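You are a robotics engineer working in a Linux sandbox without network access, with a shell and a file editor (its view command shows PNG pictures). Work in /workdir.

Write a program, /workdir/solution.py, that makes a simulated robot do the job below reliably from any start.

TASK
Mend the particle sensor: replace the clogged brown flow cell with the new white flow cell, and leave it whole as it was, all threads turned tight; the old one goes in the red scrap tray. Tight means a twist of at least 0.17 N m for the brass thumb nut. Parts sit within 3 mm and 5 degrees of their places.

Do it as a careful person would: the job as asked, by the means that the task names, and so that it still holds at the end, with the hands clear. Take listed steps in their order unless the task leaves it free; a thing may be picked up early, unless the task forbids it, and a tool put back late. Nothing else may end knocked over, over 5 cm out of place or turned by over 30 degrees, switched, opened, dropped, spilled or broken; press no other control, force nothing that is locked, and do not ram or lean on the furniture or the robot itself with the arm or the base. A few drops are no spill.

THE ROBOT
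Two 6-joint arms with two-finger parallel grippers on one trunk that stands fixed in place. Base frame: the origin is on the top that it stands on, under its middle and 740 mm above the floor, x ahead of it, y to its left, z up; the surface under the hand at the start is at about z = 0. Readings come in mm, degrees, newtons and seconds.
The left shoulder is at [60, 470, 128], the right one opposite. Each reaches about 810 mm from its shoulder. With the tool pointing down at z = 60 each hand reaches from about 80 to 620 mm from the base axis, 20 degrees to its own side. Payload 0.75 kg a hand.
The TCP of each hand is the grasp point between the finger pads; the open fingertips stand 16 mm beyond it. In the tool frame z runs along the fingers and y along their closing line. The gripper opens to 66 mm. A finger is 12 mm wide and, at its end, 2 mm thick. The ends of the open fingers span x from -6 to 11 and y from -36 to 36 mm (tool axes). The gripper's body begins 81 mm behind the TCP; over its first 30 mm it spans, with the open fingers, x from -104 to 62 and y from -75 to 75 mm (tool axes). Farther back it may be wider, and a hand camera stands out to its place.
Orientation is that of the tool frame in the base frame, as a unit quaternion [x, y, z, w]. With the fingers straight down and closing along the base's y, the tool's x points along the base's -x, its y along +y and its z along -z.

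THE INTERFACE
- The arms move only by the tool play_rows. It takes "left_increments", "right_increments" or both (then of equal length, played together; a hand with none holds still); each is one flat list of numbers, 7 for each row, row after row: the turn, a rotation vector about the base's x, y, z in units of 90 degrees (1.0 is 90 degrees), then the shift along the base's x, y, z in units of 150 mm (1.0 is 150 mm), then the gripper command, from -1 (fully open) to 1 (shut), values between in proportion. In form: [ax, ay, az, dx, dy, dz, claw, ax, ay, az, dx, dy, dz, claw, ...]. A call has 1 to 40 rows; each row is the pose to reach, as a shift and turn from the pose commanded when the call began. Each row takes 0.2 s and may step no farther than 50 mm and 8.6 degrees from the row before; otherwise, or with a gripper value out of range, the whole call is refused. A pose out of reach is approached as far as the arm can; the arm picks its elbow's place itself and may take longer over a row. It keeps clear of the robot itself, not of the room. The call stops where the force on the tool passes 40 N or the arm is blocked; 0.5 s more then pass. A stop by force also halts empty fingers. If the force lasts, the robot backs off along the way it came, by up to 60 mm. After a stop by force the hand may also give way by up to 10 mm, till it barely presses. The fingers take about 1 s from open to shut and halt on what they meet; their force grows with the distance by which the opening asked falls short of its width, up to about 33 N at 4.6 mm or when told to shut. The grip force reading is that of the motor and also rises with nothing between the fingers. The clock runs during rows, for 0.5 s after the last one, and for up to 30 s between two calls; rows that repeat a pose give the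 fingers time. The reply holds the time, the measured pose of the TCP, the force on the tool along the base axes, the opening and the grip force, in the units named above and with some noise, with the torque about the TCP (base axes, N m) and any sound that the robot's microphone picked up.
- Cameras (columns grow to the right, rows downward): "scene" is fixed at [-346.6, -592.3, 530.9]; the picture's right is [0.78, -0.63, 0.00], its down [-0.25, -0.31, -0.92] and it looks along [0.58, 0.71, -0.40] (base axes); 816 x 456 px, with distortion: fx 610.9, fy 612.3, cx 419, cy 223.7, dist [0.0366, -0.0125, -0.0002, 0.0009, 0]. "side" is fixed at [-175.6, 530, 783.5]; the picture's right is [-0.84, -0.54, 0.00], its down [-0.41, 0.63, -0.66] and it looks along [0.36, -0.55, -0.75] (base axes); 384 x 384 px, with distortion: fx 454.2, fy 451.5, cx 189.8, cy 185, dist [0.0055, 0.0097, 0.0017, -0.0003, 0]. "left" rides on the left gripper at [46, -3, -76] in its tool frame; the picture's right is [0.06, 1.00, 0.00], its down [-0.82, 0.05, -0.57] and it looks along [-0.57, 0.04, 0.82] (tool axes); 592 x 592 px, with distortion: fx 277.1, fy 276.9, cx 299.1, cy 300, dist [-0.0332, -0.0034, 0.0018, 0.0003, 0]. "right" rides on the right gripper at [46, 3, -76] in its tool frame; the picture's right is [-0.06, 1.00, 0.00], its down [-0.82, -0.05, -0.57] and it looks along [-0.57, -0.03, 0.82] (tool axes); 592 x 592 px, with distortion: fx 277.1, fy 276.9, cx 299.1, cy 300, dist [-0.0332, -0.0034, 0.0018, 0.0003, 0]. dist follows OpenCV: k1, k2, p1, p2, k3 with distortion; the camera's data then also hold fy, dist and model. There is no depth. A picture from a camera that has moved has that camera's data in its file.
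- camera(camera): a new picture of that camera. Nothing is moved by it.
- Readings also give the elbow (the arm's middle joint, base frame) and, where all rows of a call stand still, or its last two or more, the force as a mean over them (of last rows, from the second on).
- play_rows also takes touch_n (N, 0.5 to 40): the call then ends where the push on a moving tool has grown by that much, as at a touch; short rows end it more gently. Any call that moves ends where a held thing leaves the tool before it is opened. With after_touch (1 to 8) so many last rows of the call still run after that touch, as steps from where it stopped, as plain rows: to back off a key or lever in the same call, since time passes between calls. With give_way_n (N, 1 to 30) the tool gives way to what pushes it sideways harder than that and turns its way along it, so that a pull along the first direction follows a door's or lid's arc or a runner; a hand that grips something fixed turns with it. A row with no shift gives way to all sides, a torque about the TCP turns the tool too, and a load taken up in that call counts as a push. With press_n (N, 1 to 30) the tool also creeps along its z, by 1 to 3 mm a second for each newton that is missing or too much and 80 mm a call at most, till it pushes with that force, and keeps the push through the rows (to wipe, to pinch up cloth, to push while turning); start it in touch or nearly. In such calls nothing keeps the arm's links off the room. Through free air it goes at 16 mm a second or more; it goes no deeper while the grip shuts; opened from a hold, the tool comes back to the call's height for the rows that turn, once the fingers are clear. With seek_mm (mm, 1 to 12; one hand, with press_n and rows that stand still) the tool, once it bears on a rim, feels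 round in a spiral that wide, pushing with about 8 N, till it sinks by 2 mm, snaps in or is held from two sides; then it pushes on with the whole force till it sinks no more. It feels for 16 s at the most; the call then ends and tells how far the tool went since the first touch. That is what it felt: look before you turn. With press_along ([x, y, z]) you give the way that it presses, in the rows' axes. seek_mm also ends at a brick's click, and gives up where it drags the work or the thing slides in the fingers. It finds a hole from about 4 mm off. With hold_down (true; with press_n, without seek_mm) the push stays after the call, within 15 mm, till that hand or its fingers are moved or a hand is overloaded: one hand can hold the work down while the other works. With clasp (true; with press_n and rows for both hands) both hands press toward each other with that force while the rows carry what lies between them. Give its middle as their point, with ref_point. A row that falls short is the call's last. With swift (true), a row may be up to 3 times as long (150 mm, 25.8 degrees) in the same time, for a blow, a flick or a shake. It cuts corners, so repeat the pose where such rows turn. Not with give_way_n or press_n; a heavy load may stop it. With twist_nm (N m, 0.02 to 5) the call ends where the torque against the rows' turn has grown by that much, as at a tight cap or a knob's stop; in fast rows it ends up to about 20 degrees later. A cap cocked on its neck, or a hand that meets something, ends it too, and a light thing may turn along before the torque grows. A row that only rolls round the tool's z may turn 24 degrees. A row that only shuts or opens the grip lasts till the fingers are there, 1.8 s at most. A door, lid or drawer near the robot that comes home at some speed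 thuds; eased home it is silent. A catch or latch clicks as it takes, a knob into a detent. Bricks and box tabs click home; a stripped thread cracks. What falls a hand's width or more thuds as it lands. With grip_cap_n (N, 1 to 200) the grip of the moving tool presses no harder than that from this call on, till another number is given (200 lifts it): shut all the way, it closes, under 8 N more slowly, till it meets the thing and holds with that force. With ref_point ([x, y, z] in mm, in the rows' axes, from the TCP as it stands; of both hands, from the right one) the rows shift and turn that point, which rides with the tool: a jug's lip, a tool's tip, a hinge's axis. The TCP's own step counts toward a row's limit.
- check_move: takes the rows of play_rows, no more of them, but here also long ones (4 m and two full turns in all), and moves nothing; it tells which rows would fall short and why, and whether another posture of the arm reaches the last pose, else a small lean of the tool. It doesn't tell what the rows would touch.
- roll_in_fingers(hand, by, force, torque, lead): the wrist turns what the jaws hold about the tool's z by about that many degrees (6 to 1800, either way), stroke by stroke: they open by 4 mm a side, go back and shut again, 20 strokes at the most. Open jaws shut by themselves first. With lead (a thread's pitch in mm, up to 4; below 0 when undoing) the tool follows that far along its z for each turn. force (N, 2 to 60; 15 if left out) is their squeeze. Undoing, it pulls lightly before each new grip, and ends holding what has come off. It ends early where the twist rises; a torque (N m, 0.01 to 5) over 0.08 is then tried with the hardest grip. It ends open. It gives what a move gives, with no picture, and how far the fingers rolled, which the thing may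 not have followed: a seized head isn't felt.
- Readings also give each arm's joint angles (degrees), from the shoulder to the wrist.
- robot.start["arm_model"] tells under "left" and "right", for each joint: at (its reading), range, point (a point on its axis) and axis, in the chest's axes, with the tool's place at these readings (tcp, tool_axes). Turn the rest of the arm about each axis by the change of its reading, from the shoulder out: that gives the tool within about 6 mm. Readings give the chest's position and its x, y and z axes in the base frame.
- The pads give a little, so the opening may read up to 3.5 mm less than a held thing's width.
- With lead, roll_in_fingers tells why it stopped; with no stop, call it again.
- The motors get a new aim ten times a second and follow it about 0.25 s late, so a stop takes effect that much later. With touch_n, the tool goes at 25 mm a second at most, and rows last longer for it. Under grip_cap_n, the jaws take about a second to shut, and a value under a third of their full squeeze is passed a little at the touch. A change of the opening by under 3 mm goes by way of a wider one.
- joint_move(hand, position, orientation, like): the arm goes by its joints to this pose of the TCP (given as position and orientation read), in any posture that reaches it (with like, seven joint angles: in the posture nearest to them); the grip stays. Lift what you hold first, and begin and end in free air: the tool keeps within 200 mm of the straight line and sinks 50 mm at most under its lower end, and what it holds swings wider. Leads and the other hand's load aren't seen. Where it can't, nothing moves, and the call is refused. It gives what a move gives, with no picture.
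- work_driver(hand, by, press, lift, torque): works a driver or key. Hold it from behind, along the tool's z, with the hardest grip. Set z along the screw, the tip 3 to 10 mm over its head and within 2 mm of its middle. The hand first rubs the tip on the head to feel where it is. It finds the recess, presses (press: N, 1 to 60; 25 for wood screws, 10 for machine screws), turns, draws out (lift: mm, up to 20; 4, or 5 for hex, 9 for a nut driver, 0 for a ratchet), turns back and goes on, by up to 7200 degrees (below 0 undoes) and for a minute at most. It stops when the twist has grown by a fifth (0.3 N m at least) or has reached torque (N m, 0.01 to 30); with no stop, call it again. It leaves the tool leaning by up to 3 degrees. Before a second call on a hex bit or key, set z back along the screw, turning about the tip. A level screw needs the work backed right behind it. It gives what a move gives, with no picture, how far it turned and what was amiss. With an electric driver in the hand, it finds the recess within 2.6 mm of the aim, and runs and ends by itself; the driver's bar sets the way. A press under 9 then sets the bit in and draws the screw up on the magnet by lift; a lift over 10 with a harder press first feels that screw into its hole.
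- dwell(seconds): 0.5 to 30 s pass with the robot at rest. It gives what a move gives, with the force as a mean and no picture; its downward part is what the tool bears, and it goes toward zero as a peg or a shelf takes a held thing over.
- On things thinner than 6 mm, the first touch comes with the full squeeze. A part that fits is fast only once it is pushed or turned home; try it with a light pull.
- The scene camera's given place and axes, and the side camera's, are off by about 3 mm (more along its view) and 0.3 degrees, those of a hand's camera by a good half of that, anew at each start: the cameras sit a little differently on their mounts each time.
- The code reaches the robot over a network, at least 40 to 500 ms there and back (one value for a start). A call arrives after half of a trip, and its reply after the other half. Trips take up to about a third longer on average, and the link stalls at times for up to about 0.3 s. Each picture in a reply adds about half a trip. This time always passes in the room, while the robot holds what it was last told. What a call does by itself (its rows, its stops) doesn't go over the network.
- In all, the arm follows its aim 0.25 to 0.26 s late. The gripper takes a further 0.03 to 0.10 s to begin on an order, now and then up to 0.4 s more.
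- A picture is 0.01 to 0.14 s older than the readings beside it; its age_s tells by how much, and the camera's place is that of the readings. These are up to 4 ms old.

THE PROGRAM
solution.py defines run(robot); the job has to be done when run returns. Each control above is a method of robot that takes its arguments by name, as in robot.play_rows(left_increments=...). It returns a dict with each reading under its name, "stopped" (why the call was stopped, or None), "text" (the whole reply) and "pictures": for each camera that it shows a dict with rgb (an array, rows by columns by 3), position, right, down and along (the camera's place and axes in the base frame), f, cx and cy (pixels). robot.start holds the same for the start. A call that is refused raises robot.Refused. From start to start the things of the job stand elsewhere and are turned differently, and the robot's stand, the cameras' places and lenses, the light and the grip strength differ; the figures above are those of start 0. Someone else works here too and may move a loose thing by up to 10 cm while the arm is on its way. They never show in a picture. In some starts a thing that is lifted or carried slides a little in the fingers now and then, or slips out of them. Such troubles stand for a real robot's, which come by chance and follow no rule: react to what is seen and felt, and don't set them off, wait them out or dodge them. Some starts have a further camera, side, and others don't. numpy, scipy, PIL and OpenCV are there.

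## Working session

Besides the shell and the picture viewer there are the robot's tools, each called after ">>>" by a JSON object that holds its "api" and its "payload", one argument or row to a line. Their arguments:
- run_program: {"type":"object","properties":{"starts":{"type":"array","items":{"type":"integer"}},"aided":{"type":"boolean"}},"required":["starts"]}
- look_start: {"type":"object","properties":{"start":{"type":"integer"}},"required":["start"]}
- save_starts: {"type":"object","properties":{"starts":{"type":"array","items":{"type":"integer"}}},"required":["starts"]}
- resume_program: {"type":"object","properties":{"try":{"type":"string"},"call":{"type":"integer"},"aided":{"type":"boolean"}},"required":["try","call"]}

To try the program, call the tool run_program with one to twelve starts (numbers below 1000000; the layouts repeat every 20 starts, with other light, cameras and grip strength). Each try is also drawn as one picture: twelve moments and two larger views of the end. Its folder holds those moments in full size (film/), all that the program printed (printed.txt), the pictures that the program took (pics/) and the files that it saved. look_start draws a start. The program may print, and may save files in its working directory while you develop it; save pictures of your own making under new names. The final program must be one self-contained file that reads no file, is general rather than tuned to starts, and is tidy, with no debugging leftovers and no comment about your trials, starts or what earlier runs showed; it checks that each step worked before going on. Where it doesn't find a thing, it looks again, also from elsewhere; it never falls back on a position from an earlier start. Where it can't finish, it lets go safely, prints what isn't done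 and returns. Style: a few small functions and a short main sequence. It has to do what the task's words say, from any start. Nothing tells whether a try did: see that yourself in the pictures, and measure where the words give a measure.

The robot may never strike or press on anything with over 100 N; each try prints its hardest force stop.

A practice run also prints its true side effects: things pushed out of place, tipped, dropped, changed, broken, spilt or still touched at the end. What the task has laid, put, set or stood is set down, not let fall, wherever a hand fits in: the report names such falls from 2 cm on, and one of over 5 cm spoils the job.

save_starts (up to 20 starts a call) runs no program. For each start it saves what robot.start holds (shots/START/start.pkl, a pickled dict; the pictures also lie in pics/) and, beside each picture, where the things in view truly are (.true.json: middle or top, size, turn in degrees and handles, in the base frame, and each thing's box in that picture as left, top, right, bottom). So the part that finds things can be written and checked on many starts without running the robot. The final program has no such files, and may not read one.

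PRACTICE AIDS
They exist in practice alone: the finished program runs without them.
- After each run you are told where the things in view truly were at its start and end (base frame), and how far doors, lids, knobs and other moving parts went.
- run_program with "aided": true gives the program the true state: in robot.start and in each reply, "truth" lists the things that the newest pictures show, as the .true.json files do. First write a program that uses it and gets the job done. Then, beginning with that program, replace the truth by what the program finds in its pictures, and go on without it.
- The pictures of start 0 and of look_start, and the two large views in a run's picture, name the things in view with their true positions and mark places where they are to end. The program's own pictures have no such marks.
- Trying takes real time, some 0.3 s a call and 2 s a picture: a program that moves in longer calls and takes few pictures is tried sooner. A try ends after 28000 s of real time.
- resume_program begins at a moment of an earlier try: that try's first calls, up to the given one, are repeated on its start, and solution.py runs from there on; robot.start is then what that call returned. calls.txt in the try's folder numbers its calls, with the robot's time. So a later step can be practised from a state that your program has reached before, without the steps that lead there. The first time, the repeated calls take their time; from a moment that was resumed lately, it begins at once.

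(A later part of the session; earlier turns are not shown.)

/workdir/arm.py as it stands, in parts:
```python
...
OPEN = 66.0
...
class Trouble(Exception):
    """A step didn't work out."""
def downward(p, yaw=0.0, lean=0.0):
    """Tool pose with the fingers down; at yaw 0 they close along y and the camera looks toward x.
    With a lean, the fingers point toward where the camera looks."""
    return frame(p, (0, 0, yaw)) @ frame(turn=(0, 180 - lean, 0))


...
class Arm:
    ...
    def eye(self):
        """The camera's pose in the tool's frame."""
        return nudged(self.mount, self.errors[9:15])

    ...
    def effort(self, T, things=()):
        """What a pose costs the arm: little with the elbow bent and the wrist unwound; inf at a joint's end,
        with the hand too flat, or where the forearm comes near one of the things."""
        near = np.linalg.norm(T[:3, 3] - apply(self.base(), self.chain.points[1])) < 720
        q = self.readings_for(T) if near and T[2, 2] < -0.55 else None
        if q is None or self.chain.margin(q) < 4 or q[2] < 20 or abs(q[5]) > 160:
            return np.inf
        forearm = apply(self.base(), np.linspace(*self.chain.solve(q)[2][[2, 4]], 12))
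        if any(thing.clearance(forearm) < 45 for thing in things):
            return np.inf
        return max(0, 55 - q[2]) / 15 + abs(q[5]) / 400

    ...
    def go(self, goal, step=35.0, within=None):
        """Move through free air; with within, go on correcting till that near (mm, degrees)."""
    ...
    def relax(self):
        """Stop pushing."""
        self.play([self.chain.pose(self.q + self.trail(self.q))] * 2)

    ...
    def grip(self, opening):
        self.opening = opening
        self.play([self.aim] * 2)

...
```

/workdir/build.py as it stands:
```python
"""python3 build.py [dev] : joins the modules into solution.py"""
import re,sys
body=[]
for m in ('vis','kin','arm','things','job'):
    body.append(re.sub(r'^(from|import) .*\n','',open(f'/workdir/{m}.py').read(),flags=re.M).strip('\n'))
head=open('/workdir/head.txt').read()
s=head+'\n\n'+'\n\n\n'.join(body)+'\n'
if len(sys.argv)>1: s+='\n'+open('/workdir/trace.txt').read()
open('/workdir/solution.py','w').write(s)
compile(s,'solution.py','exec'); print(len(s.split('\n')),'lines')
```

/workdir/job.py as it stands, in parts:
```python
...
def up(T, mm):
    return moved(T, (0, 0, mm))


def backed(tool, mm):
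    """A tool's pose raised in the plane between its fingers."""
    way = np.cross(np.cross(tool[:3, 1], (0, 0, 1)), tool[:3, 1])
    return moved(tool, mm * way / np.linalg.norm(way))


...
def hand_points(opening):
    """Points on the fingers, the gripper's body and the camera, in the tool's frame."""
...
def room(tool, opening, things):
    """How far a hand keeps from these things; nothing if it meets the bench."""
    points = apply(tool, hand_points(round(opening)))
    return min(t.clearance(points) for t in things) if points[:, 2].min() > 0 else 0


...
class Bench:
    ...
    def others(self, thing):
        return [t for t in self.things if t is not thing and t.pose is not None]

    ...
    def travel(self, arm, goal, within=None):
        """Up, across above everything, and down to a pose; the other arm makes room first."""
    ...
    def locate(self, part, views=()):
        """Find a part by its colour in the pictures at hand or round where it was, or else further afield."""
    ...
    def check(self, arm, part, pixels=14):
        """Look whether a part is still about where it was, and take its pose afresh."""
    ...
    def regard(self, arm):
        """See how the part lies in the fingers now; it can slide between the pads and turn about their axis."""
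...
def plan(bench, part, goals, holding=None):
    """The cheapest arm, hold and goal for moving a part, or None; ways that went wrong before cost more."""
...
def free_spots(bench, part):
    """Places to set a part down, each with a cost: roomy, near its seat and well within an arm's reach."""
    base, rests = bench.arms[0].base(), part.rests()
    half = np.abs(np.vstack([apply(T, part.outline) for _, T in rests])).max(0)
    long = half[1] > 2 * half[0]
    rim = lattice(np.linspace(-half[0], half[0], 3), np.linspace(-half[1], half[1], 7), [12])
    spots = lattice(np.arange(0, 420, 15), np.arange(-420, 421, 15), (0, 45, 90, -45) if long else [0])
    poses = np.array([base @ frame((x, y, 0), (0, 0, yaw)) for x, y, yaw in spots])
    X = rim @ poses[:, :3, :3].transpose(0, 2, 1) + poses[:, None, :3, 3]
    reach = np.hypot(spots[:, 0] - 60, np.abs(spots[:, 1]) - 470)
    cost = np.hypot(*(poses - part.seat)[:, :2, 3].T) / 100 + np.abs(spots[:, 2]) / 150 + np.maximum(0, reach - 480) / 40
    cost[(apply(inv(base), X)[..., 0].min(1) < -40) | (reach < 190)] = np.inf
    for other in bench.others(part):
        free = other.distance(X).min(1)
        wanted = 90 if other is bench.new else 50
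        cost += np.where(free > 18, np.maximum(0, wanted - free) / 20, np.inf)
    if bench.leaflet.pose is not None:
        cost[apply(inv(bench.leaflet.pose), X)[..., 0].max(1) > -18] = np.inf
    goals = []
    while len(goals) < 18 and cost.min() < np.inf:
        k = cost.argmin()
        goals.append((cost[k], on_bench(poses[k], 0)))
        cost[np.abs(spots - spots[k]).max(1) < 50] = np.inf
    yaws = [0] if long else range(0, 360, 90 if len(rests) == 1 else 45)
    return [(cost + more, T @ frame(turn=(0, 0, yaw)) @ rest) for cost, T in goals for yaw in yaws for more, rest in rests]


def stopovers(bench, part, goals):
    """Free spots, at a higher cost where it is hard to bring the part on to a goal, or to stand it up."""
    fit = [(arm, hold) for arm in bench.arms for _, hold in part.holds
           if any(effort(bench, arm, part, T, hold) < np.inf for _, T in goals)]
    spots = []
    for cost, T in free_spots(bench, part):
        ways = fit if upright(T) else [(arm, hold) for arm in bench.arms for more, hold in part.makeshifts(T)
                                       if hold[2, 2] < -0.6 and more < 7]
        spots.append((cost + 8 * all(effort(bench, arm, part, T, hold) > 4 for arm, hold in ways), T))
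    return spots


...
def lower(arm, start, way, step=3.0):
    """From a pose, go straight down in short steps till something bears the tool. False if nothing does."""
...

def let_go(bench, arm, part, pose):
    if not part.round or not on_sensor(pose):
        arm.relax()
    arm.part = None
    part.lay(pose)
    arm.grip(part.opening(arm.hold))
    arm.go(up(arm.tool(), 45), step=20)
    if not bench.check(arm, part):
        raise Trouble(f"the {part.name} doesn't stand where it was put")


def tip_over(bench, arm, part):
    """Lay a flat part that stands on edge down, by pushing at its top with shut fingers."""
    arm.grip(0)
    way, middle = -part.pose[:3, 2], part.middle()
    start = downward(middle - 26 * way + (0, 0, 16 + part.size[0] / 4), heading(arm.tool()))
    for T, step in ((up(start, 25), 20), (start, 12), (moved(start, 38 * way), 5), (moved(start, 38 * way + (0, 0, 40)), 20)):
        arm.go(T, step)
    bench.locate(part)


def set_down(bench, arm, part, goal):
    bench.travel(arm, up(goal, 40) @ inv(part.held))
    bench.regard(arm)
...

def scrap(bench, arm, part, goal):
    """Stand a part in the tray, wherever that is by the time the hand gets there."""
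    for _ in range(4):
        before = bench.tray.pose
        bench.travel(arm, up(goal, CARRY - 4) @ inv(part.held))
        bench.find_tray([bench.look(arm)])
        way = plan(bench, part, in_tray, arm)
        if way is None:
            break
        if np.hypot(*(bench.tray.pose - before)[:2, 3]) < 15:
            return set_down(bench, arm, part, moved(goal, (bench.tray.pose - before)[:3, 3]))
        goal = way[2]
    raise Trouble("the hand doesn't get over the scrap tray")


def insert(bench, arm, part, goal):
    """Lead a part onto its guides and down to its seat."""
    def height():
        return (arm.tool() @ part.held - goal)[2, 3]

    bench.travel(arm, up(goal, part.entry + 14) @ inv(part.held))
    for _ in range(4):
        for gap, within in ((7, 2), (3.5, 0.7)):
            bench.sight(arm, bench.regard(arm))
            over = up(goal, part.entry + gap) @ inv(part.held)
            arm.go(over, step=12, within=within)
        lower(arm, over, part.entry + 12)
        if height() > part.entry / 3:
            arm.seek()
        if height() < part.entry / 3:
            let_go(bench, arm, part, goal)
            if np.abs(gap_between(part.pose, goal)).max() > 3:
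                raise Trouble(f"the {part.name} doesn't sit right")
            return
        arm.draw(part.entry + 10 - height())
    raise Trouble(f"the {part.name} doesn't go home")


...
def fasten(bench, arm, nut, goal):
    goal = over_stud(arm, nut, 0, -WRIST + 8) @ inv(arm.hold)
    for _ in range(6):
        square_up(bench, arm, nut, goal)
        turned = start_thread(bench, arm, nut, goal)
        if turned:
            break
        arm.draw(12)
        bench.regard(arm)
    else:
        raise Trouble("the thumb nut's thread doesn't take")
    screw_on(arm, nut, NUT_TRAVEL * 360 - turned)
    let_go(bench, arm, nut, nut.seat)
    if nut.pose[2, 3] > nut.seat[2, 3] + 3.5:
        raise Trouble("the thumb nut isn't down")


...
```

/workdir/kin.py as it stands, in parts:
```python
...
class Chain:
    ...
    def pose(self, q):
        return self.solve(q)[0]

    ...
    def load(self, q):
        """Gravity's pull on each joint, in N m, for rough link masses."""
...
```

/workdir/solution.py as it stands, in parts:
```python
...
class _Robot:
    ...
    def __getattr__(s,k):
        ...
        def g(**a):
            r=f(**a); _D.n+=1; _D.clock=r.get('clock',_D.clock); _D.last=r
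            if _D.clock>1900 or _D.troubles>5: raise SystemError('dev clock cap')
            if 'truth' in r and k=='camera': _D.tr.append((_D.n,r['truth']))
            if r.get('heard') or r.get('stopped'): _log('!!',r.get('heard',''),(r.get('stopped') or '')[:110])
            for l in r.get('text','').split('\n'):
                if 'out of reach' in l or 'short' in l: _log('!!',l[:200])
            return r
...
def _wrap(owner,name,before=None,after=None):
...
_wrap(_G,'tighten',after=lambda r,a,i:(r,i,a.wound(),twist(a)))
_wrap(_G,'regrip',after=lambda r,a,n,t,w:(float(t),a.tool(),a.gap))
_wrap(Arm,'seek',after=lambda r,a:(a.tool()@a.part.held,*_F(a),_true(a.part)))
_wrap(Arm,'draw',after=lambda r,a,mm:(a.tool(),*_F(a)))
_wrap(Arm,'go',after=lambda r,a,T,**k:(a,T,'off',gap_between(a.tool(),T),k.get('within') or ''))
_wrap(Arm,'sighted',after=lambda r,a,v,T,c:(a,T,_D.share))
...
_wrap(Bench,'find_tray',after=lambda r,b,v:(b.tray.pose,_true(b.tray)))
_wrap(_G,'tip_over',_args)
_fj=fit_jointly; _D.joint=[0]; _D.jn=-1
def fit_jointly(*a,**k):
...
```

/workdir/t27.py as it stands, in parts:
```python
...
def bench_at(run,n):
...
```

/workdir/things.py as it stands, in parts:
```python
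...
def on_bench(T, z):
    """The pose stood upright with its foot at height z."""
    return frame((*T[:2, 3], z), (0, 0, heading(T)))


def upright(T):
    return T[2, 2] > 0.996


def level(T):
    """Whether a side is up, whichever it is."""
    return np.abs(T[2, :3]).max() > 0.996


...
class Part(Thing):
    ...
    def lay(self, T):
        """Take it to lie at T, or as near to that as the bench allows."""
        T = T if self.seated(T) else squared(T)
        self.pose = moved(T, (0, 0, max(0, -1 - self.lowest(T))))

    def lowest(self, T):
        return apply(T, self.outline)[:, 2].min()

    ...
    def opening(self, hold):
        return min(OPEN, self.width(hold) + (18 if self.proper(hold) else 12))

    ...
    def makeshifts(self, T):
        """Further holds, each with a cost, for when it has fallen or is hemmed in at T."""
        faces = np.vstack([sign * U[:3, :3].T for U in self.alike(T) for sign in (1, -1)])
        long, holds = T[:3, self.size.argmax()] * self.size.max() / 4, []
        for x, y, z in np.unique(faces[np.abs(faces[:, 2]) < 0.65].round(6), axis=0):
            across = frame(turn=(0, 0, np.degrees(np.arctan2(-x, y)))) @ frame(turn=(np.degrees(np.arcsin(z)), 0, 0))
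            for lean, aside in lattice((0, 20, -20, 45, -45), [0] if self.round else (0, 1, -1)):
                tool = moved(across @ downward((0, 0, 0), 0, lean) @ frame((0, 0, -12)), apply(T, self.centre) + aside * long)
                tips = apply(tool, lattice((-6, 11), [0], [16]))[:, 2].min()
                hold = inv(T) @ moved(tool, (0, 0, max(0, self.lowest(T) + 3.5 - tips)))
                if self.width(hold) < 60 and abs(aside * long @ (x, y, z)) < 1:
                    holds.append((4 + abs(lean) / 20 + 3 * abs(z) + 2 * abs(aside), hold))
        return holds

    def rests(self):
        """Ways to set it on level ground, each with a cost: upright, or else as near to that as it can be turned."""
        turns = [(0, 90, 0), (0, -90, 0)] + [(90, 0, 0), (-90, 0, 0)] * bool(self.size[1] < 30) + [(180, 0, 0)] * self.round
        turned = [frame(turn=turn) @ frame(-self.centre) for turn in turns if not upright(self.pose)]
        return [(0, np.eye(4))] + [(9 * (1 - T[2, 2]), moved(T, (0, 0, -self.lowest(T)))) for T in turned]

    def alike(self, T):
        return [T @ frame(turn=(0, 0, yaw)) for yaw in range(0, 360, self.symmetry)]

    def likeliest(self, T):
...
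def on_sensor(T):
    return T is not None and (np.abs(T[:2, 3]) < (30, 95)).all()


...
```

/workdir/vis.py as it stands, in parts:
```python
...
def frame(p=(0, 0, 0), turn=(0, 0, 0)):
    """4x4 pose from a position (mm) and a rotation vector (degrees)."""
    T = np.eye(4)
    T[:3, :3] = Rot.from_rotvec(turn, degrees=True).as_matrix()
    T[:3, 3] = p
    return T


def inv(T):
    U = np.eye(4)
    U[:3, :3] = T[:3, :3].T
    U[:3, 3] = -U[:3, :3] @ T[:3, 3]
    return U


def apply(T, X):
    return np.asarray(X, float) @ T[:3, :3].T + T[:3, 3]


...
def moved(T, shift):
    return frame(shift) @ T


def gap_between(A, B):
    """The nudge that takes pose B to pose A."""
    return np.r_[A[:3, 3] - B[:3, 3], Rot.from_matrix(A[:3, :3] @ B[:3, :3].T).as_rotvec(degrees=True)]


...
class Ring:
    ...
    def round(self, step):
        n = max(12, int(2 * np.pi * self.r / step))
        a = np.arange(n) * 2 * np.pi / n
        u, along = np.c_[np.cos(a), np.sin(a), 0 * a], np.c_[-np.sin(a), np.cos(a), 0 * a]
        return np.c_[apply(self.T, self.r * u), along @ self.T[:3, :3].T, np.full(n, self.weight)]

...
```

```bash
cd /workdir && sed -n '/DROP/,$p' runs/025_start3/log.txt | grep -v ' go: ' | cut -c1-220 | head -50;  echo; sed -n '/DROP/,$p' runs/025_start9/log.txt | grep -v ' go: ' | cut -c1-220 | head -22
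```

```text
 174   486   DROP thumb [-20.9 77. 116.6 0.1 -0.9 117.8] row 19 of call 7 34
 175   488   TROUBLE in go the thumb nut slipped from the fingers
 175   488  free_hands 
 178   492  locate thumb
 185   510   examine thumb [-30.5 16.4 69. ]
 193   539   examine: True thumb tool[-29. 5.7 66.6]y180 [42.7 71.4 69.4] T[-146, 51]z0y-16t180 T[-126, -126]z0y-31t0
 193   539  plan: (R tool[-11.9 -0. 11.6]y-180 lean83 [-118.4 94.1 11.9 100.5 42.2 -100.5])
 198   559  check: False thumb tool[-29. 5.7 66.6]y180 0.46 T[-146, 51]z0y-16t180 T[-126, -126]z0y-31t0
 198   559  locate thumb
 207   588   examine thumb [-143.9 50.2 12.3]
 215   617   examine: True thumb tool[-144.7 50.8 14.7]y180 [89.8 83.5 81.4] T[-146, 51]z0y-16t180 T[-126, -126]z0y-31t0
 215   617  plan: (L [-0. -8.5 -7.6 -35.2 -35.2 -84.9] lean135 [-125.5 97. 11.9 -0.6 127. -127. ])
 222   653  check: True thumb tool[-146.2 51.3 14.8]y-176 0.56 T[-146, 51]z0y-16t180 T[-126, -126]z0y-31t0
 225   658  check: True thumb tool[-145.9 51.2 14.9]y-172 0.66 T[-146, 51]z0y-16t180 T[-126, -126]z0y-31t0
 226   660  !! left hand out of reach, approached as far as the arm can: row 2 (row 2: the arm can't take that pose from this posture; short by 6.0 mm and 1.0 degrees)
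 233   672  free_hands 
 236   678  plan: (L [0. -8.5 -7.6 -35.2 -35.2 -84.9] lean135 [-125.5 97. 11.9 -0.6 127. -127. ])
 240   700  check: True thumb tool[-146.5 42.5 15. ]y-176 0.68 
 243   705  check: True thumb tool[-146.5 42. 15.2]y180 0.69 
 247   713  draw: tool[-145.2 50.9 35. ]y-90 [1.2 -2.6 -2.8]
 248   713  regard: [-1.2 -0.1 -0.2 -0. -0. 0. ] tool[-145.2 41.7 28.4]y180 [75.2 73.6 73.7 74.9] 23.80 T[-145, 42]z13y-30t180 T[-126, -126]z0y-31t0
 248   713  set_down  L thumb [-125.5 97. 11.9 -0.6 127. -127. ]
 253   729   regard: [-1.2 -0.1 -0.2 -0. -0. 0. ] [-125.6 97.3 53.8 -0.4 126.7 -127.1] [28.3 41.9 33.5 38.7] 23.20 T[-126, 90]z38y134t160 T[-126, -126]z0y-31t0
 259   740   lower: True [-125.8 94.3 11.4 -0.5 126.3 -127.6] [-1.8 5.2 8.8] T[-126, 89]z0y136t180 T[-126, -126]z0y-31t0
 259   740   let_go  L thumb [-125.8 94.3 11.4 -0.6 127. -127. ]
 263   745    check: False thumb tool[-125.8 94.3 11.4]y-0 0.37 T[-126, 88]z0y136t180 T[-126, -126]z0y-31t0
 263   745    TROUBLE in let_go the thumb nut doesn't stand where it was put
 263   745  free_hands 
 266   750  plan: (R tool[0. -10.7 18.5]y-90 lean45 [-2.7 -181.8 0.  0.  0.  0.6])
 274   778  check: True thumb tool[-125.6 94.9 11.4]y3 0.63 T[-126, 88]z0y136t180 T[-126, -126]z0y-31t0
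 276   781  check: False thumb tool[-125.6 94.9 11.4]y3 0.44 T[-126, 88]z0y136t180 T[-126, -126]z0y-31t0
 276   781  plan: (R tool[-0. -10.7 18.5]y-90 lean45 [-2.7 -181.8 0.  0.  0.  0.6])
 280   791  check: True thumb tool[-126. 94.7 11.3]y1 0.59 T[-126, 88]z0y136t180 T[-126, -126]z0y-31t0
 283   796  check: False thumb tool[-126. 94.7 11.3]y1 0.39 T[-126, 88]z0y136t180 T[-126, -126]z0y-31t0
 283   796  plan: (R tool[-0. -10.7 18.5]y-90 lean45 [-2.7 -181.8 0.  0.  0.  0.6])
 287   807  check: True thumb tool[-126.2 95.2 11.4]y6 0.62 T[-126, 88]z0y136t180 T[-126, -126]z0y-31t0
 289   810  check: False thumb tool[-126.2 95.2 11.4]y6 0.42 T[-126, 88]z0y136t180 T[-126, -126]z0y-31t0
 289   810  plan: (R tool[-0. -10.7 18.5]y-90 lean45 [-2.7 -181.8 0.  0.  0.  0.6])
 293   822  check: True thumb tool[-126.9 94.5 11.3]y14 0.65 T[-126, 88]z0y136t180 T[-126, -126]z0y-31t0
 295   824  check: False thumb tool[-126.9 94.5 11.3]y14 0.41 T[-126, 88]z0y136t180 T[-126, -126]z0y-31t0
 295   824  plan: (R [0. -12. 10. -90. 0. 0.] lean90 [-135.4 86.9 11.9 -69.6 68.9 -68.9])
 301   844  check: False thumb tool[-126.9 94.5 11.3]y14 0.34 T[-126, 88]z0y136t180 T[-126, -126]z0y-31t0
 301   844  locate thumb
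 309   871   examine thumb [-125. 86.6 11.7]
 317   898   examine: True thumb tool[-124.9 88.1 15. ]y0 [86.5 78.3 83.3] T[-126, 88]z0y136t180 T[-126, -126]z0y-31t0
 317   898  plan: (L [0. 8.5 -7.6 35.2 -35.2 84.9] lean135 [-125.5 97. 11.9 90.  0.4 0.4])
 324   937  check: True thumb tool[-125.7 89.1 15.1]y0 0.63 T[-126, 88]z0y136t180 T[-126, -126]z0y-31t0
 326   940  check: True thumb tool[-125.8 89.3 15.2]y0 0.67 T[-126, 88]z0y136t180 T[-126, -126]z0y-31t0
 330   948  draw: tool[-124.6 94.9 37.2]y-89 [0.4 -1. -2.7]
 331   948  regard: [2.2 -0. -2. -0. 0. 0. ] tool[-124.5 89.3 29.5]y1 [62.9 69. 70.2 67.3] 23.20 T[-124, 87]z12y136t179 T[-126, -126]z0y-31t0

 207   438   DROP keeper [28. 169.1 115.5 -0.3 0.1 35.1] row 24 of call 6 14
 208   440   TROUBLE in go the keeper bar slipped from the fingers
 208   440  free_hands 
 211   443  locate keeper
 218   465   examine keeper [139.1 156.1 20.5]
 225   484   examine: True keeper [151.3 161.5 13.8 70.4 -68.6 70.4] [90. 86.8 88.9] T[151, 156]z0y91t90
 225   484  plan: (L [11.3 24.5 5.1 77.6 -54.3 -54.3] lean90 [38.9 183. 13.8 -35.7 -84.8 -35.7])
 231   508  check: True keeper tool[153.7 160.9 12.9]y91 0.57 T[151, 156]z0y91t90
 233   510  check: True keeper tool[154.7 161.1 12.9]y91 0.54 T[151, 156]z0y91t90
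 239   520  draw: tool[129.9 155.4 33.4]y-178 [1.2 0.8 -4.3]
 240   520  regard: [0.2 0.3 5.1 -0.1 -0.4 0.4] tool[156.1 161. 17.2]y91 [91.8 91.8 91.1 91.8] 8.90 T[152, 157]z9y91t90
 240   520  set_down  L keeper [38.9 183. 13.8 -35.7 -84.8 -35.7]
 245   538   regard: [-1. 0.3 5.3 -0.1 2. 0.3] tool[39.1 184.6 53.8]y-45 [90.9 90.9 90.9 89.7] 8.90 T[37, 190]z45y-45t90
 253   550   lower: True tool[40.8 180.6 7.7]y-45 [-1.3 6.5 20.6] T[38, 187]z0y-45t90
 253   550   let_go  L keeper [40.8 180.6 7.7 -35.7 -84.8 -35.7]
 257   554    check: True keeper tool[41. 181.1 12.9]y-45 0.57 T[38, 187]z0y-45t90
 257   554   tip_over  L keeper
Traceback (most recent call last):
  File "solution.py", line 1668, in run
    try: _run(_Robot(robot)) if robot.start.get('clock',0)<1 else _resume(robot)
         ~~~~^^^^^^^^^^^^^^^
  File "solution.py", line 1535, in run
```

View /workdir/runs/025_start6/film.png

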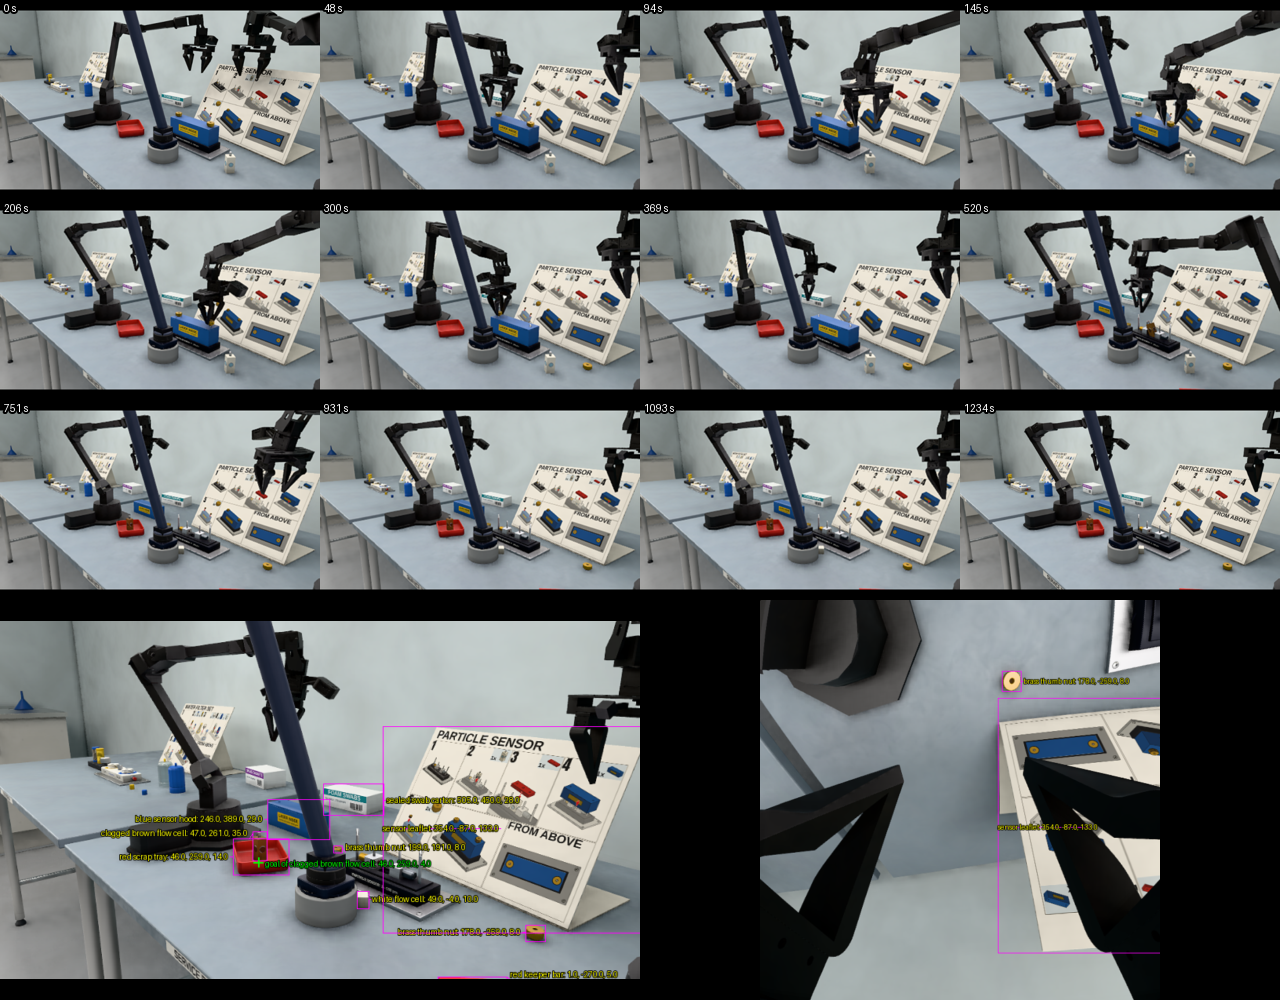

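View /workdir/start0/pics/000_scene.png

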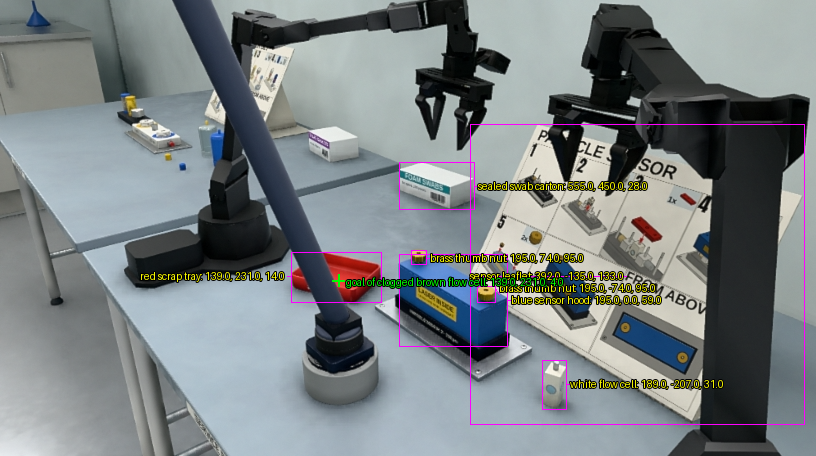

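```bash
cd /workdir && mkdir -p old/b025 && cp vis.py kin.py arm.py things.py job.py trace.txt old/b025/ && python3 - <<'E'
import re
def sub(f,a,b,n=1):
    s=open(f).read(); assert s.count(a)==n,(f,a,s.count(a)); open(f,'w').write(s.replace(a,b))
sub('things.py','''        """Ways to set it on level ground, each with a cost: upright, or else as near to that as it can be turned."""
        turns = [(0, 90, 0), (0, -90, 0)] + [(90, 0, 0), (-90, 0, 0)] * bool(self.size[1] < 30) + [(180, 0, 0)] * self.round
        turned = [frame(turn=turn) @ frame(-self.centre) for turn in turns if not upright(self.pose)]
        return [(0, np.eye(4))] + [(9 * (1 - T[2, 2]), moved(T, (0, 0, -self.lowest(T)))) for T in turned]
''','''        """Ways to set it on level ground, each with a cost: upright, or else as near to that as it can be turned.
        A part too long to be gripped by its ends is set aslant on an edge, from where it falls upright."""
        turns = [(0, 90, 0), (0, -90, 0), (90, 0, 0), (-90, 0, 0)] + [(180, 0, 0)] * self.round
        if self.size[1] > OPEN:
            turns = [(0, way * np.degrees(np.arctan(self.size[0] / self.size[2])), 0) for way in (0.65, -0.65)]
        turned = [frame(turn=turn) @ frame(-self.centre) for turn in turns if not upright(self.pose)]
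        return [(0, np.eye(4))] + [(9 - 7 * T[2, 2], moved(T, (0, 0, -self.lowest(T)))) for T in turned]
''')
sub('things.py','''        long, holds = T[:3, self.size.argmax()] * self.size.max() / 4, []
''','''        long, behind, holds = T[:3, self.size.argmax()] * self.size.max() / 4, max(12, self.size[0] / 2 - 4), []
''')
sub('things.py','''                tool = moved(across @ downward((0, 0, 0), 0, lean) @ frame((0, 0, -12)), apply(T, self.centre) + aside * long)
''','''                tool = across @ downward((0, 0, 0), 0, lean) @ frame((0, 0, -behind))
                tool = moved(tool, apply(T, self.centre) + aside * long)
''')
sub('things.py','''def upright(T):
''','''def settled(T):
    """How a part comes to rest that is let go at T."""
    return T if level(T) else on_bench(T, 0)


def upright(T):
''')
sub('arm.py','T[2, 2] < -0.55 else None','T[2, 2] < -0.42 else None')
sub('arm.py','return max(0, 55 - q[2]) / 15 + abs(q[5]) / 400','return max(0, 55 - q[2]) / 15 + abs(q[5]) / 400 + 5 * (T[2, 2] > -0.55)')
s=open('job.py').read()
a=s.index('def let_go('); b=s.index('def scrap(')
s=s[:a]+'''def let_go(bench, arm, part, pose):
    """Open the fingers and back away; whether the part is then seen at this pose."""
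    if not part.round or not on_sensor(pose):
        arm.relax()
    arm.part = None
    part.lay(pose)
    arm.grip(part.opening(arm.hold))
    arm.go(backed(arm.tool(), 45), step=20)
    return bench.check(arm, part)


def set_down(bench, arm, part, goal):
    bench.travel(arm, up(goal, 40) @ inv(part.held))
    bench.regard(arm)
    arm.go(up(goal, 11) @ inv(part.held), step=15, within=2)
    if not lower(arm, arm.tool(), 27):
        raise Trouble(f"nothing bears the {part.name}")
    if not let_go(bench, arm, part, settled(moved(goal, (arm.tool() @ part.held - goal)[:3, 3]))):
        bench.locate(part)
        raise Trouble(f"the {part.name} doesn't stand where it was put")


'''+s[b:]
open('job.py','w').write(s)
sub('job.py','''            let_go(bench, arm, part, goal)
            if np.abs(gap_between(part.pose, goal)).max() > 3:
''','''            if not let_go(bench, arm, part, goal) or np.abs(gap_between(part.pose, goal)).max() > 3:
''')
sub('job.py','''    let_go(bench, arm, nut, nut.seat)
    if nut.pose[2, 3] > nut.seat[2, 3] + 3.5:
''','''    if not let_go(bench, arm, nut, nut.seat) or nut.pose[2, 3] > nut.seat[2, 3] + 3.5:
''')
sub('job.py','''        ways = fit if upright(T) else [(arm, hold) for arm in bench.arms for more, hold in part.makeshifts(T)
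                                       if hold[2, 2] < -0.6 and more < 7]
        spots.append((cost + 8 * all(effort(bench, arm, part, T, hold) > 4 for arm, hold in ways), T))
''','''        rest = settled(T)
        ways = fit if upright(rest) else [(arm, hold) for arm in bench.arms for more, hold in part.makeshifts(rest)
                                          if hold[2, 2] < -0.6 and more < 7]
        spots.append((cost + 8 * all(effort(bench, arm, part, rest, hold) > 4 for arm, hold in ways), T))
''')
sub('trace.txt',"_wrap(_G,'tip_over',_args)\n","")
sub('trace.txt',"after=lambda r,a,T,**k:(a,T,'off'","after=lambda r,a,T,*x,**k:(a,T,'off'")
sub('trace.txt',"_wrap(_G,'regrip',","_wrap(_G,'holding',after=lambda r,a:(r,a.gap,a.width))\n_wrap(_G,'regrip',")
E
cat t36.py; cat t37.py; sed -n 1,40p t27.py
```

```text
"""plans for the last examined state of runs"""
from t27 import *
np.set_printoptions(precision=1)
ln=lambda T:np.degrees(np.arcsin(-T[2,0]))
def show(b,part,goals):
    t0=time.time(); w=plan(b,part,goals)
    if w is None: print('   ',goals.__name__,'none',f'{time.time()-t0:.0f}s'); return
    a,h,g=w; print('   ',goals.__name__,a.hand,f'lean {ln(part.pose@h):.0f}>{ln(g@h):.0f}','at',h[:3,3],'room',round(room(part.pose@h,part.opening(h),b.others(part))),'to',g[:3,3],'up',g[:3,2],f'{time.time()-t0:.0f}s'); return w
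if __name__=='__main__':
  for a in sys.argv[1:]:
    run=a.replace('.','_start'); n,b,part,V,place,l=list(examines(run))[-1]
    sh,T=b.recognise(part,V,place); part.lay(part.likeliest(T)); print(a,part.name,f'{sh:.2f}',part.middle(),part.pose[:3,2])
    for k in range(5):
        if part is b.old and show(b,part,in_tray): break
        G=in_tray if part is b.old else at_seat
        if G is at_seat and show(b,part,G): break
        w=show(b,part,lambda *_:stopovers(b,part,G(b,part)))
        if not w: break
        part.pose=w[2]
"""replay the plans of normal runs with the present planner"""
from t36 import *
for d in sorted(glob.glob('runs/022_*'))[int(sys.argv[1])::2]:
    run=d[5:]; F=sorted(int(re.findall(r'\d+',f)[-1]) for f in glob.glob(d+'/state*.pkl')); out=[]; t0=time.time()
    for k,n in enumerate(F):
        b=bench_at(run,n); part=[*b.nuts,b.hood,b.bar,b.old,b.new,b.bar,b.hood,*b.nuts][k]; goals=([free_spots]*4+[in_tray]+[at_seat]*5)[k]
        part.lay(part.pose); w=plan(b,part,goals)
        if w is None: out.append('NONE'); continue
        a,h,g=w; out.append(a.hand[0]+(f'~{abs(ln(h)):.0f}' if abs(ln(h))>1 else '')+('' if part.proper(h) else '!')+f":{room((part.pose if k>4 else g)@h,part.opening(h),b.others(part)):.0f}")
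    print(run,*out,f'{time.time()-t0:.0f}s',flush=True)
"""replay examine calls of dev runs: python3 t27.py RUN [first call] [last call]"""
from sv2 import *
import job
def bench_at(run,n):
    F={int(re.findall(r'\d+',f)[-1]):f for f in glob.glob(f'runs/{run}/state*.pkl')}
    k=max([k for k in F if k<=n] or [min(F)])
    r=Rb(); r.start=pickle.load(open(f'runs/{run}/start.pkl','rb')); b=Bench(r)
    n0,S,(arms,poses)=pickle.load(open(F[k],'rb'))
    b.things+=[Thing("arm",ARM_FOOT),Thing("arm",ARM_FOOT),Thing("mast",MAST)]; b.sensor.shape,b.sensor.colour=OPENED,None
    for a,d in zip(b.arms,arms): a.__dict__.update(d)
    for t,p in zip(b.things,poses): t.pose=p
    return b
def examines(run):
    L=Looks(run); start=None; mv=-1
    for l in open(f'runs/{run}/log.txt'):
        w=l.split()
        if len(w)>3 and w[2]=='move': mv+=1
        if len(w)>3 and w[2]=='examine': start=int(w[0]); place=np.array(re.search(r'\[(.*?)\]',l)[1].split(),float); name=w[3]
        if len(w)>3 and w[2]=='examine:':
            n=int(w[0]); b=bench_at(run,start); A={a.hand:a for a in b.arms}
            part=b.nuts[mv%2] if name=='thumb' else next(p for p in b.parts if p.name.startswith(name))
            V=[L[k] for k in sorted(L.meta) if start<k<=n]
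            for v in V: v.bench=A[v.hand].bench
            if V: yield n,b,part,V,place,l
if __name__=='__main__':
    _fj=job.fit_jointly; S=[]
    def fj(*a): r=_fj(*a); S.append(r[1][-3:]); return r
    job.fit_jointly=fj; np.set_printoptions(precision=1)
    lo,hi=(list(map(int,sys.argv[2:]))+[0,9999][len(sys.argv)-2:])
    for n,b,part,V,place,l in examines(sys.argv[1]):
        if not lo<=n<=hi: continue
        t0=time.time(); S.clear(); sh,T=b.recognise(part,V,place)
        print(n,part.name[:5],place.round(),T is not None and gap_between(T,np.eye(4)),f'{sh:.2f}',S and np.array(max(S,key=np.mean))*100,S and np.argmax(np.mean(S,1)),f'{time.time()-t0:.0f}s',l[l.find('T['):].strip(),flush=True)
```

```bash
cd /workdir && cat > t39.py <<'E'
"""plan chains for made-up fallen poses"""
from t36 import *
def chain(run,n,name,centre,turn,G):
    b=bench_at(run,n); part={'hood':b.hood,'bar':b.bar,'nut':b.nuts[0]}[name]
    T=frame(turn=(0,0,centre[2]))@frame(turn=turn)@frame(-part.centre); T=moved(T,(centre[0],centre[1],0)); part.pose=moved(T,(0,0,-part.lowest(T)))
    print(run,name,centre,turn)
    for k in range(4):
        t0=time.time(); w=plan(b,part,G); done=w is not None
        if not w: w=plan(b,part,lambda *_:stopovers(b,part,G(b,part)))
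        if not w: print('    none'); return
        a,h,g=w; print('   ','goal' if done else 'stop',a.hand,'tilt %.0f>%.0f'%tuple(np.degrees(np.arccos(-(U@h)[2,2])) for U in (part.pose,g)),'hold',h[:3,3],'to',g[:3,3],'up',g[:3,2],'room %.0f'%room(g@h,part.opening(h),b.others(part)),'low %.1f'%apply(g@h,hand_points(round(part.opening(h))))[:,2].min(),f'{time.time()-t0:.0f}s',flush=True)
        if done: return
        part.pose=settled(g)
C=[('025_start4',200,'hood',(-100,140,0),(0,-90,0),free_spots),('025_start4',200,'hood',(100,-200,30),(0,90,0),at_seat),('025_start10',450,'hood',(120,0,0),(0,90,0),at_seat),('025_start10',450,'hood',(120,0,0),(0,-90,0),at_seat),
 ('025_start9',225,'bar',(151,156,91),(0,90,0),free_spots),('025_start5',450,'bar',(-90,40,10),(0,90,0),at_seat),('025_start5',450,'bar',(100,-40,70),(0,90,0),at_seat),
 ('025_start12',470,'nut',(-146,51,0),(180,0,0),at_seat),('025_start12',470,'nut',(90,-60,0),(90,0,0),at_seat)]
for c in C[int(sys.argv[1])::2]: chain(*c)
E
(python3 t39.py 0 > /tmp/a.txt 2>&1 & python3 t39.py 1 > /tmp/b.txt 2>&1; wait); cat /tmp/a.txt /tmp/b.txt
```

```text
025_start4 hood (-100, 140, 0) (0, -90, 0)
    none
025_start10 hood (120, 0, 0) (0, 90, 0)
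    stop right tilt 0>61 hold [-23.9  -0.   29. ] to [-148.9  -93.5   13.3] up [0.5 0.  0.9] room 59 low 11.8 1s
    goal right tilt 0>0 hold [ 0.  0. 47.] to [ 0.  0. 30.] up [0. 0. 1.] room 19 low 61.0 0s
025_start9 bar (151, 156, 91) (0, 90, 0)
    goal left tilt 20>48 hold [-11.3   4.1   5.2] to [ 33.1 213.4   9.8] up [0.5 0.5 0.7] room 11 low 0.2 0s
025_start5 bar (100, -40, 70) (0, 90, 0)
    stop right tilt 0>45 hold [-12.   20.4   5.2] to [-212.7 -107.7    9.8] up [0.7 0.  0.7] room 60 low 1.5 1s
    goal right tilt 0>0 hold [ 0.   0.  19.5] to [ 0.  0. 68.] up [0. 0. 1.] room 13 low 71.5 0s
025_start12 nut (90, -60, 0) (90, 0, 0)
    stop right tilt 0>0 hold [ 0. 12. 10.] to [ -45.  -182.5   11.9] up [-1.  0.  0.] room 30 low 7.9 8s
    stop right tilt 45>45 hold [ 0.  10.7 18.5] to [   5.  -183.6    0. ] up [0. 0. 1.] room 45 low 2.9 9s
    goal right tilt 0>0 hold [ 0.   0.  20.5] to [  0. -74.  88.] up [0. 0. 1.] room 5 low 92.5 0s
025_start4 hood (100, -200, 30) (0, 90, 0)
    stop right tilt 0>61 hold [-23.9   0.   29. ] to [  76.1 -267.    13.3] up [ 0.5 -0.   0.9] room 12 low 11.8 1s
    goal right tilt 0>0 hold [ 0.  0. 47.] to [ 0.  0. 30.] up [0. 0. 1.] room 19 low 61.0 0s
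025_start10 hood (120, 0, 0) (0, -90, 0)
    stop right tilt 20>63 hold [22.5 -8.2 29. ] to [ 134.6 -317.5   13.3] up [-0.5 -0.   0.9] room 60 low 9.8 1s
    goal right tilt 0>0 hold [ 0.  0. 47.] to [ 0.  0. 30.] up [0. 0. 1.] room 19 low 61.0 0s
025_start5 bar (-90, 40, 10) (0, 90, 0)
    stop right tilt 0>45 hold [-12.   -0.    5.1] to [-212.7 -107.7    9.8] up [0.7 0.  0.7] room 60 low 1.5 1s
    goal right tilt 0>0 hold [ 0.   0.  19.5] to [ 0.  0. 68.] up [0. 0. 1.] room 13 low 71.5 0s
025_start12 nut (-146, 51, 0) (180, 0, 0)
    stop right tilt 45>45 hold [ 0.   8.5 -7.6] to [ -48.1 -189.5   11.9] up [-0.7  0.7  0. ] room 46 low 4.8 10s
    stop right tilt 45>45 hold [-0.  10.7 18.5] to [   5.  -183.6    0. ] up [0. 0. 1.] room 45 low 2.9 9s
    goal right tilt 0>0 hold [ 0.   0.  20.5] to [  0. -74.  88.] up [0. 0. 1.] room 5 low 92.5 0s
```

```bash
cd /workdir && python3 - <<'E'
def sub(f,a,b,n=1):
    s=open(f).read(); assert s.count(a)==n,(f,a,s.count(a)); open(f,'w').write(s.replace(a,b))
sub('things.py','''            turns = [(0, way * np.degrees(np.arctan(self.size[0] / self.size[2])), 0) for way in (0.65, -0.65)]
''','''            slant = np.degrees(np.arctan(self.size[0] / self.size[2])) - 16
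            turns = [(0, slant, 0), (0, -slant, 0)]
''')
s=open('t39.py').read(); a=s.index('C=['); b=s.index('for c in C')
s=s[:a]+'''C=[('025_start4',200,'hood',(-65,82,0),(0,-97,0),free_spots),('025_start4',200,'hood',(-65,82,0),(0,97,0),free_spots),('025_start4',200,'hood',(-65,-82,0),(0,-97,0),free_spots),('025_start4',200,'hood',(-65,-82,0),(0,97,0),free_spots),
 ('025_start9',225,'bar',(151,156,91),(0,90,0),free_spots),('025_start5',450,'bar',(-90,40,10),(0,90,0),at_seat),('025_start5',450,'bar',(100,-40,70),(0,90,0),at_seat),('025_start5',450,'bar',(0,200,90),(0,90,0),at_seat)]
'''+s[b:]
open('t39.py','w').write(s)
E
(python3 t39.py 0 > /tmp/a.txt 2>&1 & python3 t39.py 1 > /tmp/b.txt 2>&1; wait); cat /tmp/a.txt /tmp/b.txt
```

```text
025_start4 hood (-65, 82, 0) (0, -97, 0)
    none
025_start4 hood (-65, -82, 0) (0, -97, 0)
    goal right tilt 21>64 hold [ 22.5 -53.2  29. ] to [ 103.3 -342.1   13.1] up [-0.5  0.   0.9] room 8 low 9.5 0s
025_start9 bar (151, 156, 91) (0, 90, 0)
    goal left tilt 20>41 hold [-11.3   4.1   5.2] to [ 32.8 213.1  11.1] up [0.6 0.6 0.6] room 15 low 0.4 1s
025_start5 bar (100, -40, 70) (0, 90, 0)
    stop right tilt 0>36 hold [-12.   20.4   5.2] to [-213.2 -107.7   11.1] up [0.8 0.  0.6] room 60 low 3.3 1s
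    goal right tilt 0>0 hold [ 0.   0.  19.5] to [ 0.  0. 68.] up [0. 0. 1.] room 13 low 71.5 0s
025_start4 hood (-65, 82, 0) (0, 97, 0)
    goal left tilt 21>64 hold [-22.5  53.2  29. ] to [-162.7  243.4   13.1] up [ 0.5 -0.   0.9] room 37 low 9.5 0s
025_start4 hood (-65, -82, 0) (0, 97, 0)
    none
025_start5 bar (-90, 40, 10) (0, 90, 0)
    stop right tilt 0>36 hold [-12.   -0.    5.1] to [-213.2 -107.7   11.1] up [0.8 0.  0.6] room 60 low 3.3 1s
    goal right tilt 0>0 hold [ 0.   0.  19.5] to [ 0.  0. 68.] up [0. 0. 1.] room 13 low 71.5 0s
025_start5 bar (0, 200, 90) (0, 90, 0)
    stop left tilt 0>36 hold [-12.    0.    5.2] to [ 95.2 199.1  11.1] up [0.8 0.  0.6] room 20 low 3.3 1s
    goal left tilt 20>20 hold [ 0.   0.  19.5] to [ 0.  0. 68.] up [0. 0. 1.] room 13 low 68.7 0s
```

```bash
cd /workdir && python3 - <<'E'
def sub(f,a,b,n=1):
    s=open(f).read(); assert s.count(a)==n,(f,a,s.count(a)); open(f,'w').write(s.replace(a,b))
sub('job.py','''    yaws = [0] if long else range(0, 360, 90 if len(rests) == 1 else 45)
''','''    yaws = range(0, 360, (360 if long else 90) // (1 if upright(part.pose) else 2))
''')
E
(python3 t39.py 0 > /tmp/a.txt 2>&1 & python3 t39.py 1 > /tmp/b.txt 2>&1; wait); grep -A1 hood /tmp/a.txt /tmp/b.txt -h; grep -h "check: False" runs/02[2-5]*/log.txt | awk '{print $5}' | sort | uniq -c; grep -c "check: True" runs/025*/log.txt | head -3
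```

```text
025_start4 hood (-65, 82, 0) (0, -97, 0)
    goal left tilt 7>62 hold [23.9 45.  29. ] to [-162.7  243.4   13.1] up [ 0.5 -0.   0.9] room 57 low 11.4 0s
025_start4 hood (-65, -82, 0) (0, -97, 0)
    goal right tilt 21>64 hold [ 22.5 -53.2  29. ] to [ 103.3 -342.1   13.1] up [-0.5  0.   0.9] room 8 low 9.5 1s
--
025_start4 hood (-65, 82, 0) (0, 97, 0)
    goal left tilt 21>64 hold [-22.5  53.2  29. ] to [-162.7  243.4   13.1] up [ 0.5 -0.   0.9] room 37 low 9.5 0s
025_start4 hood (-65, -82, 0) (0, 97, 0)
    none
      2 hood
      3 keeper
      7 thumb
      6 white
runs/025_start10/log.txt:36
runs/025_start11/log.txt:42
runs/025_start12/log.txt:36
```

```bash
cd /workdir && python3 - <<'E'
import json,random
d=json.load(open('drops.json')); random.seed(4)
n={k:d[k] for k in ('2','3','4','9')}
plans={0:(2,6,9),1:(1,3,7),14:(0,4,7),15:(2,5,8),16:(3,7,9),17:(1,2,6),18:(0,5,7),19:(2,4,8)}
for s,ms in plans.items(): n[str(s)]={str(m):random.randint(17,28) for m in ms}
json.dump(n,open('drops.json','w')); print(n)
E
sed -i 's/_D.clock>1900/_D.clock>2400/' trace.txt && python3 build.py dev
```

```text
{'2': {'0': 20, '4': 26, '5': 21}, '3': {'1': 19, '3': 22, '5': 27}, '4': {'2': 26, '4': 24, '8': 23}, '9': {'3': 24, '5': 21, '8': 26}, '0': {'2': 20, '6': 21, '9': 18}, '1': {'1': 28, '3': 23, '7': 24}, '14': {'0': 19, '4': 18, '7': 18}, '15': {'2': 17, '5': 23, '8': 25}, '16': {'3': 21, '7': 17, '9': 20}, '17': {'1': 25, '2': 25, '6': 22}, '18': {'0': 21, '5': 19, '7': 18}, '19': {'2': 21, '4': 20, '8': 17}}
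1670 lines
```

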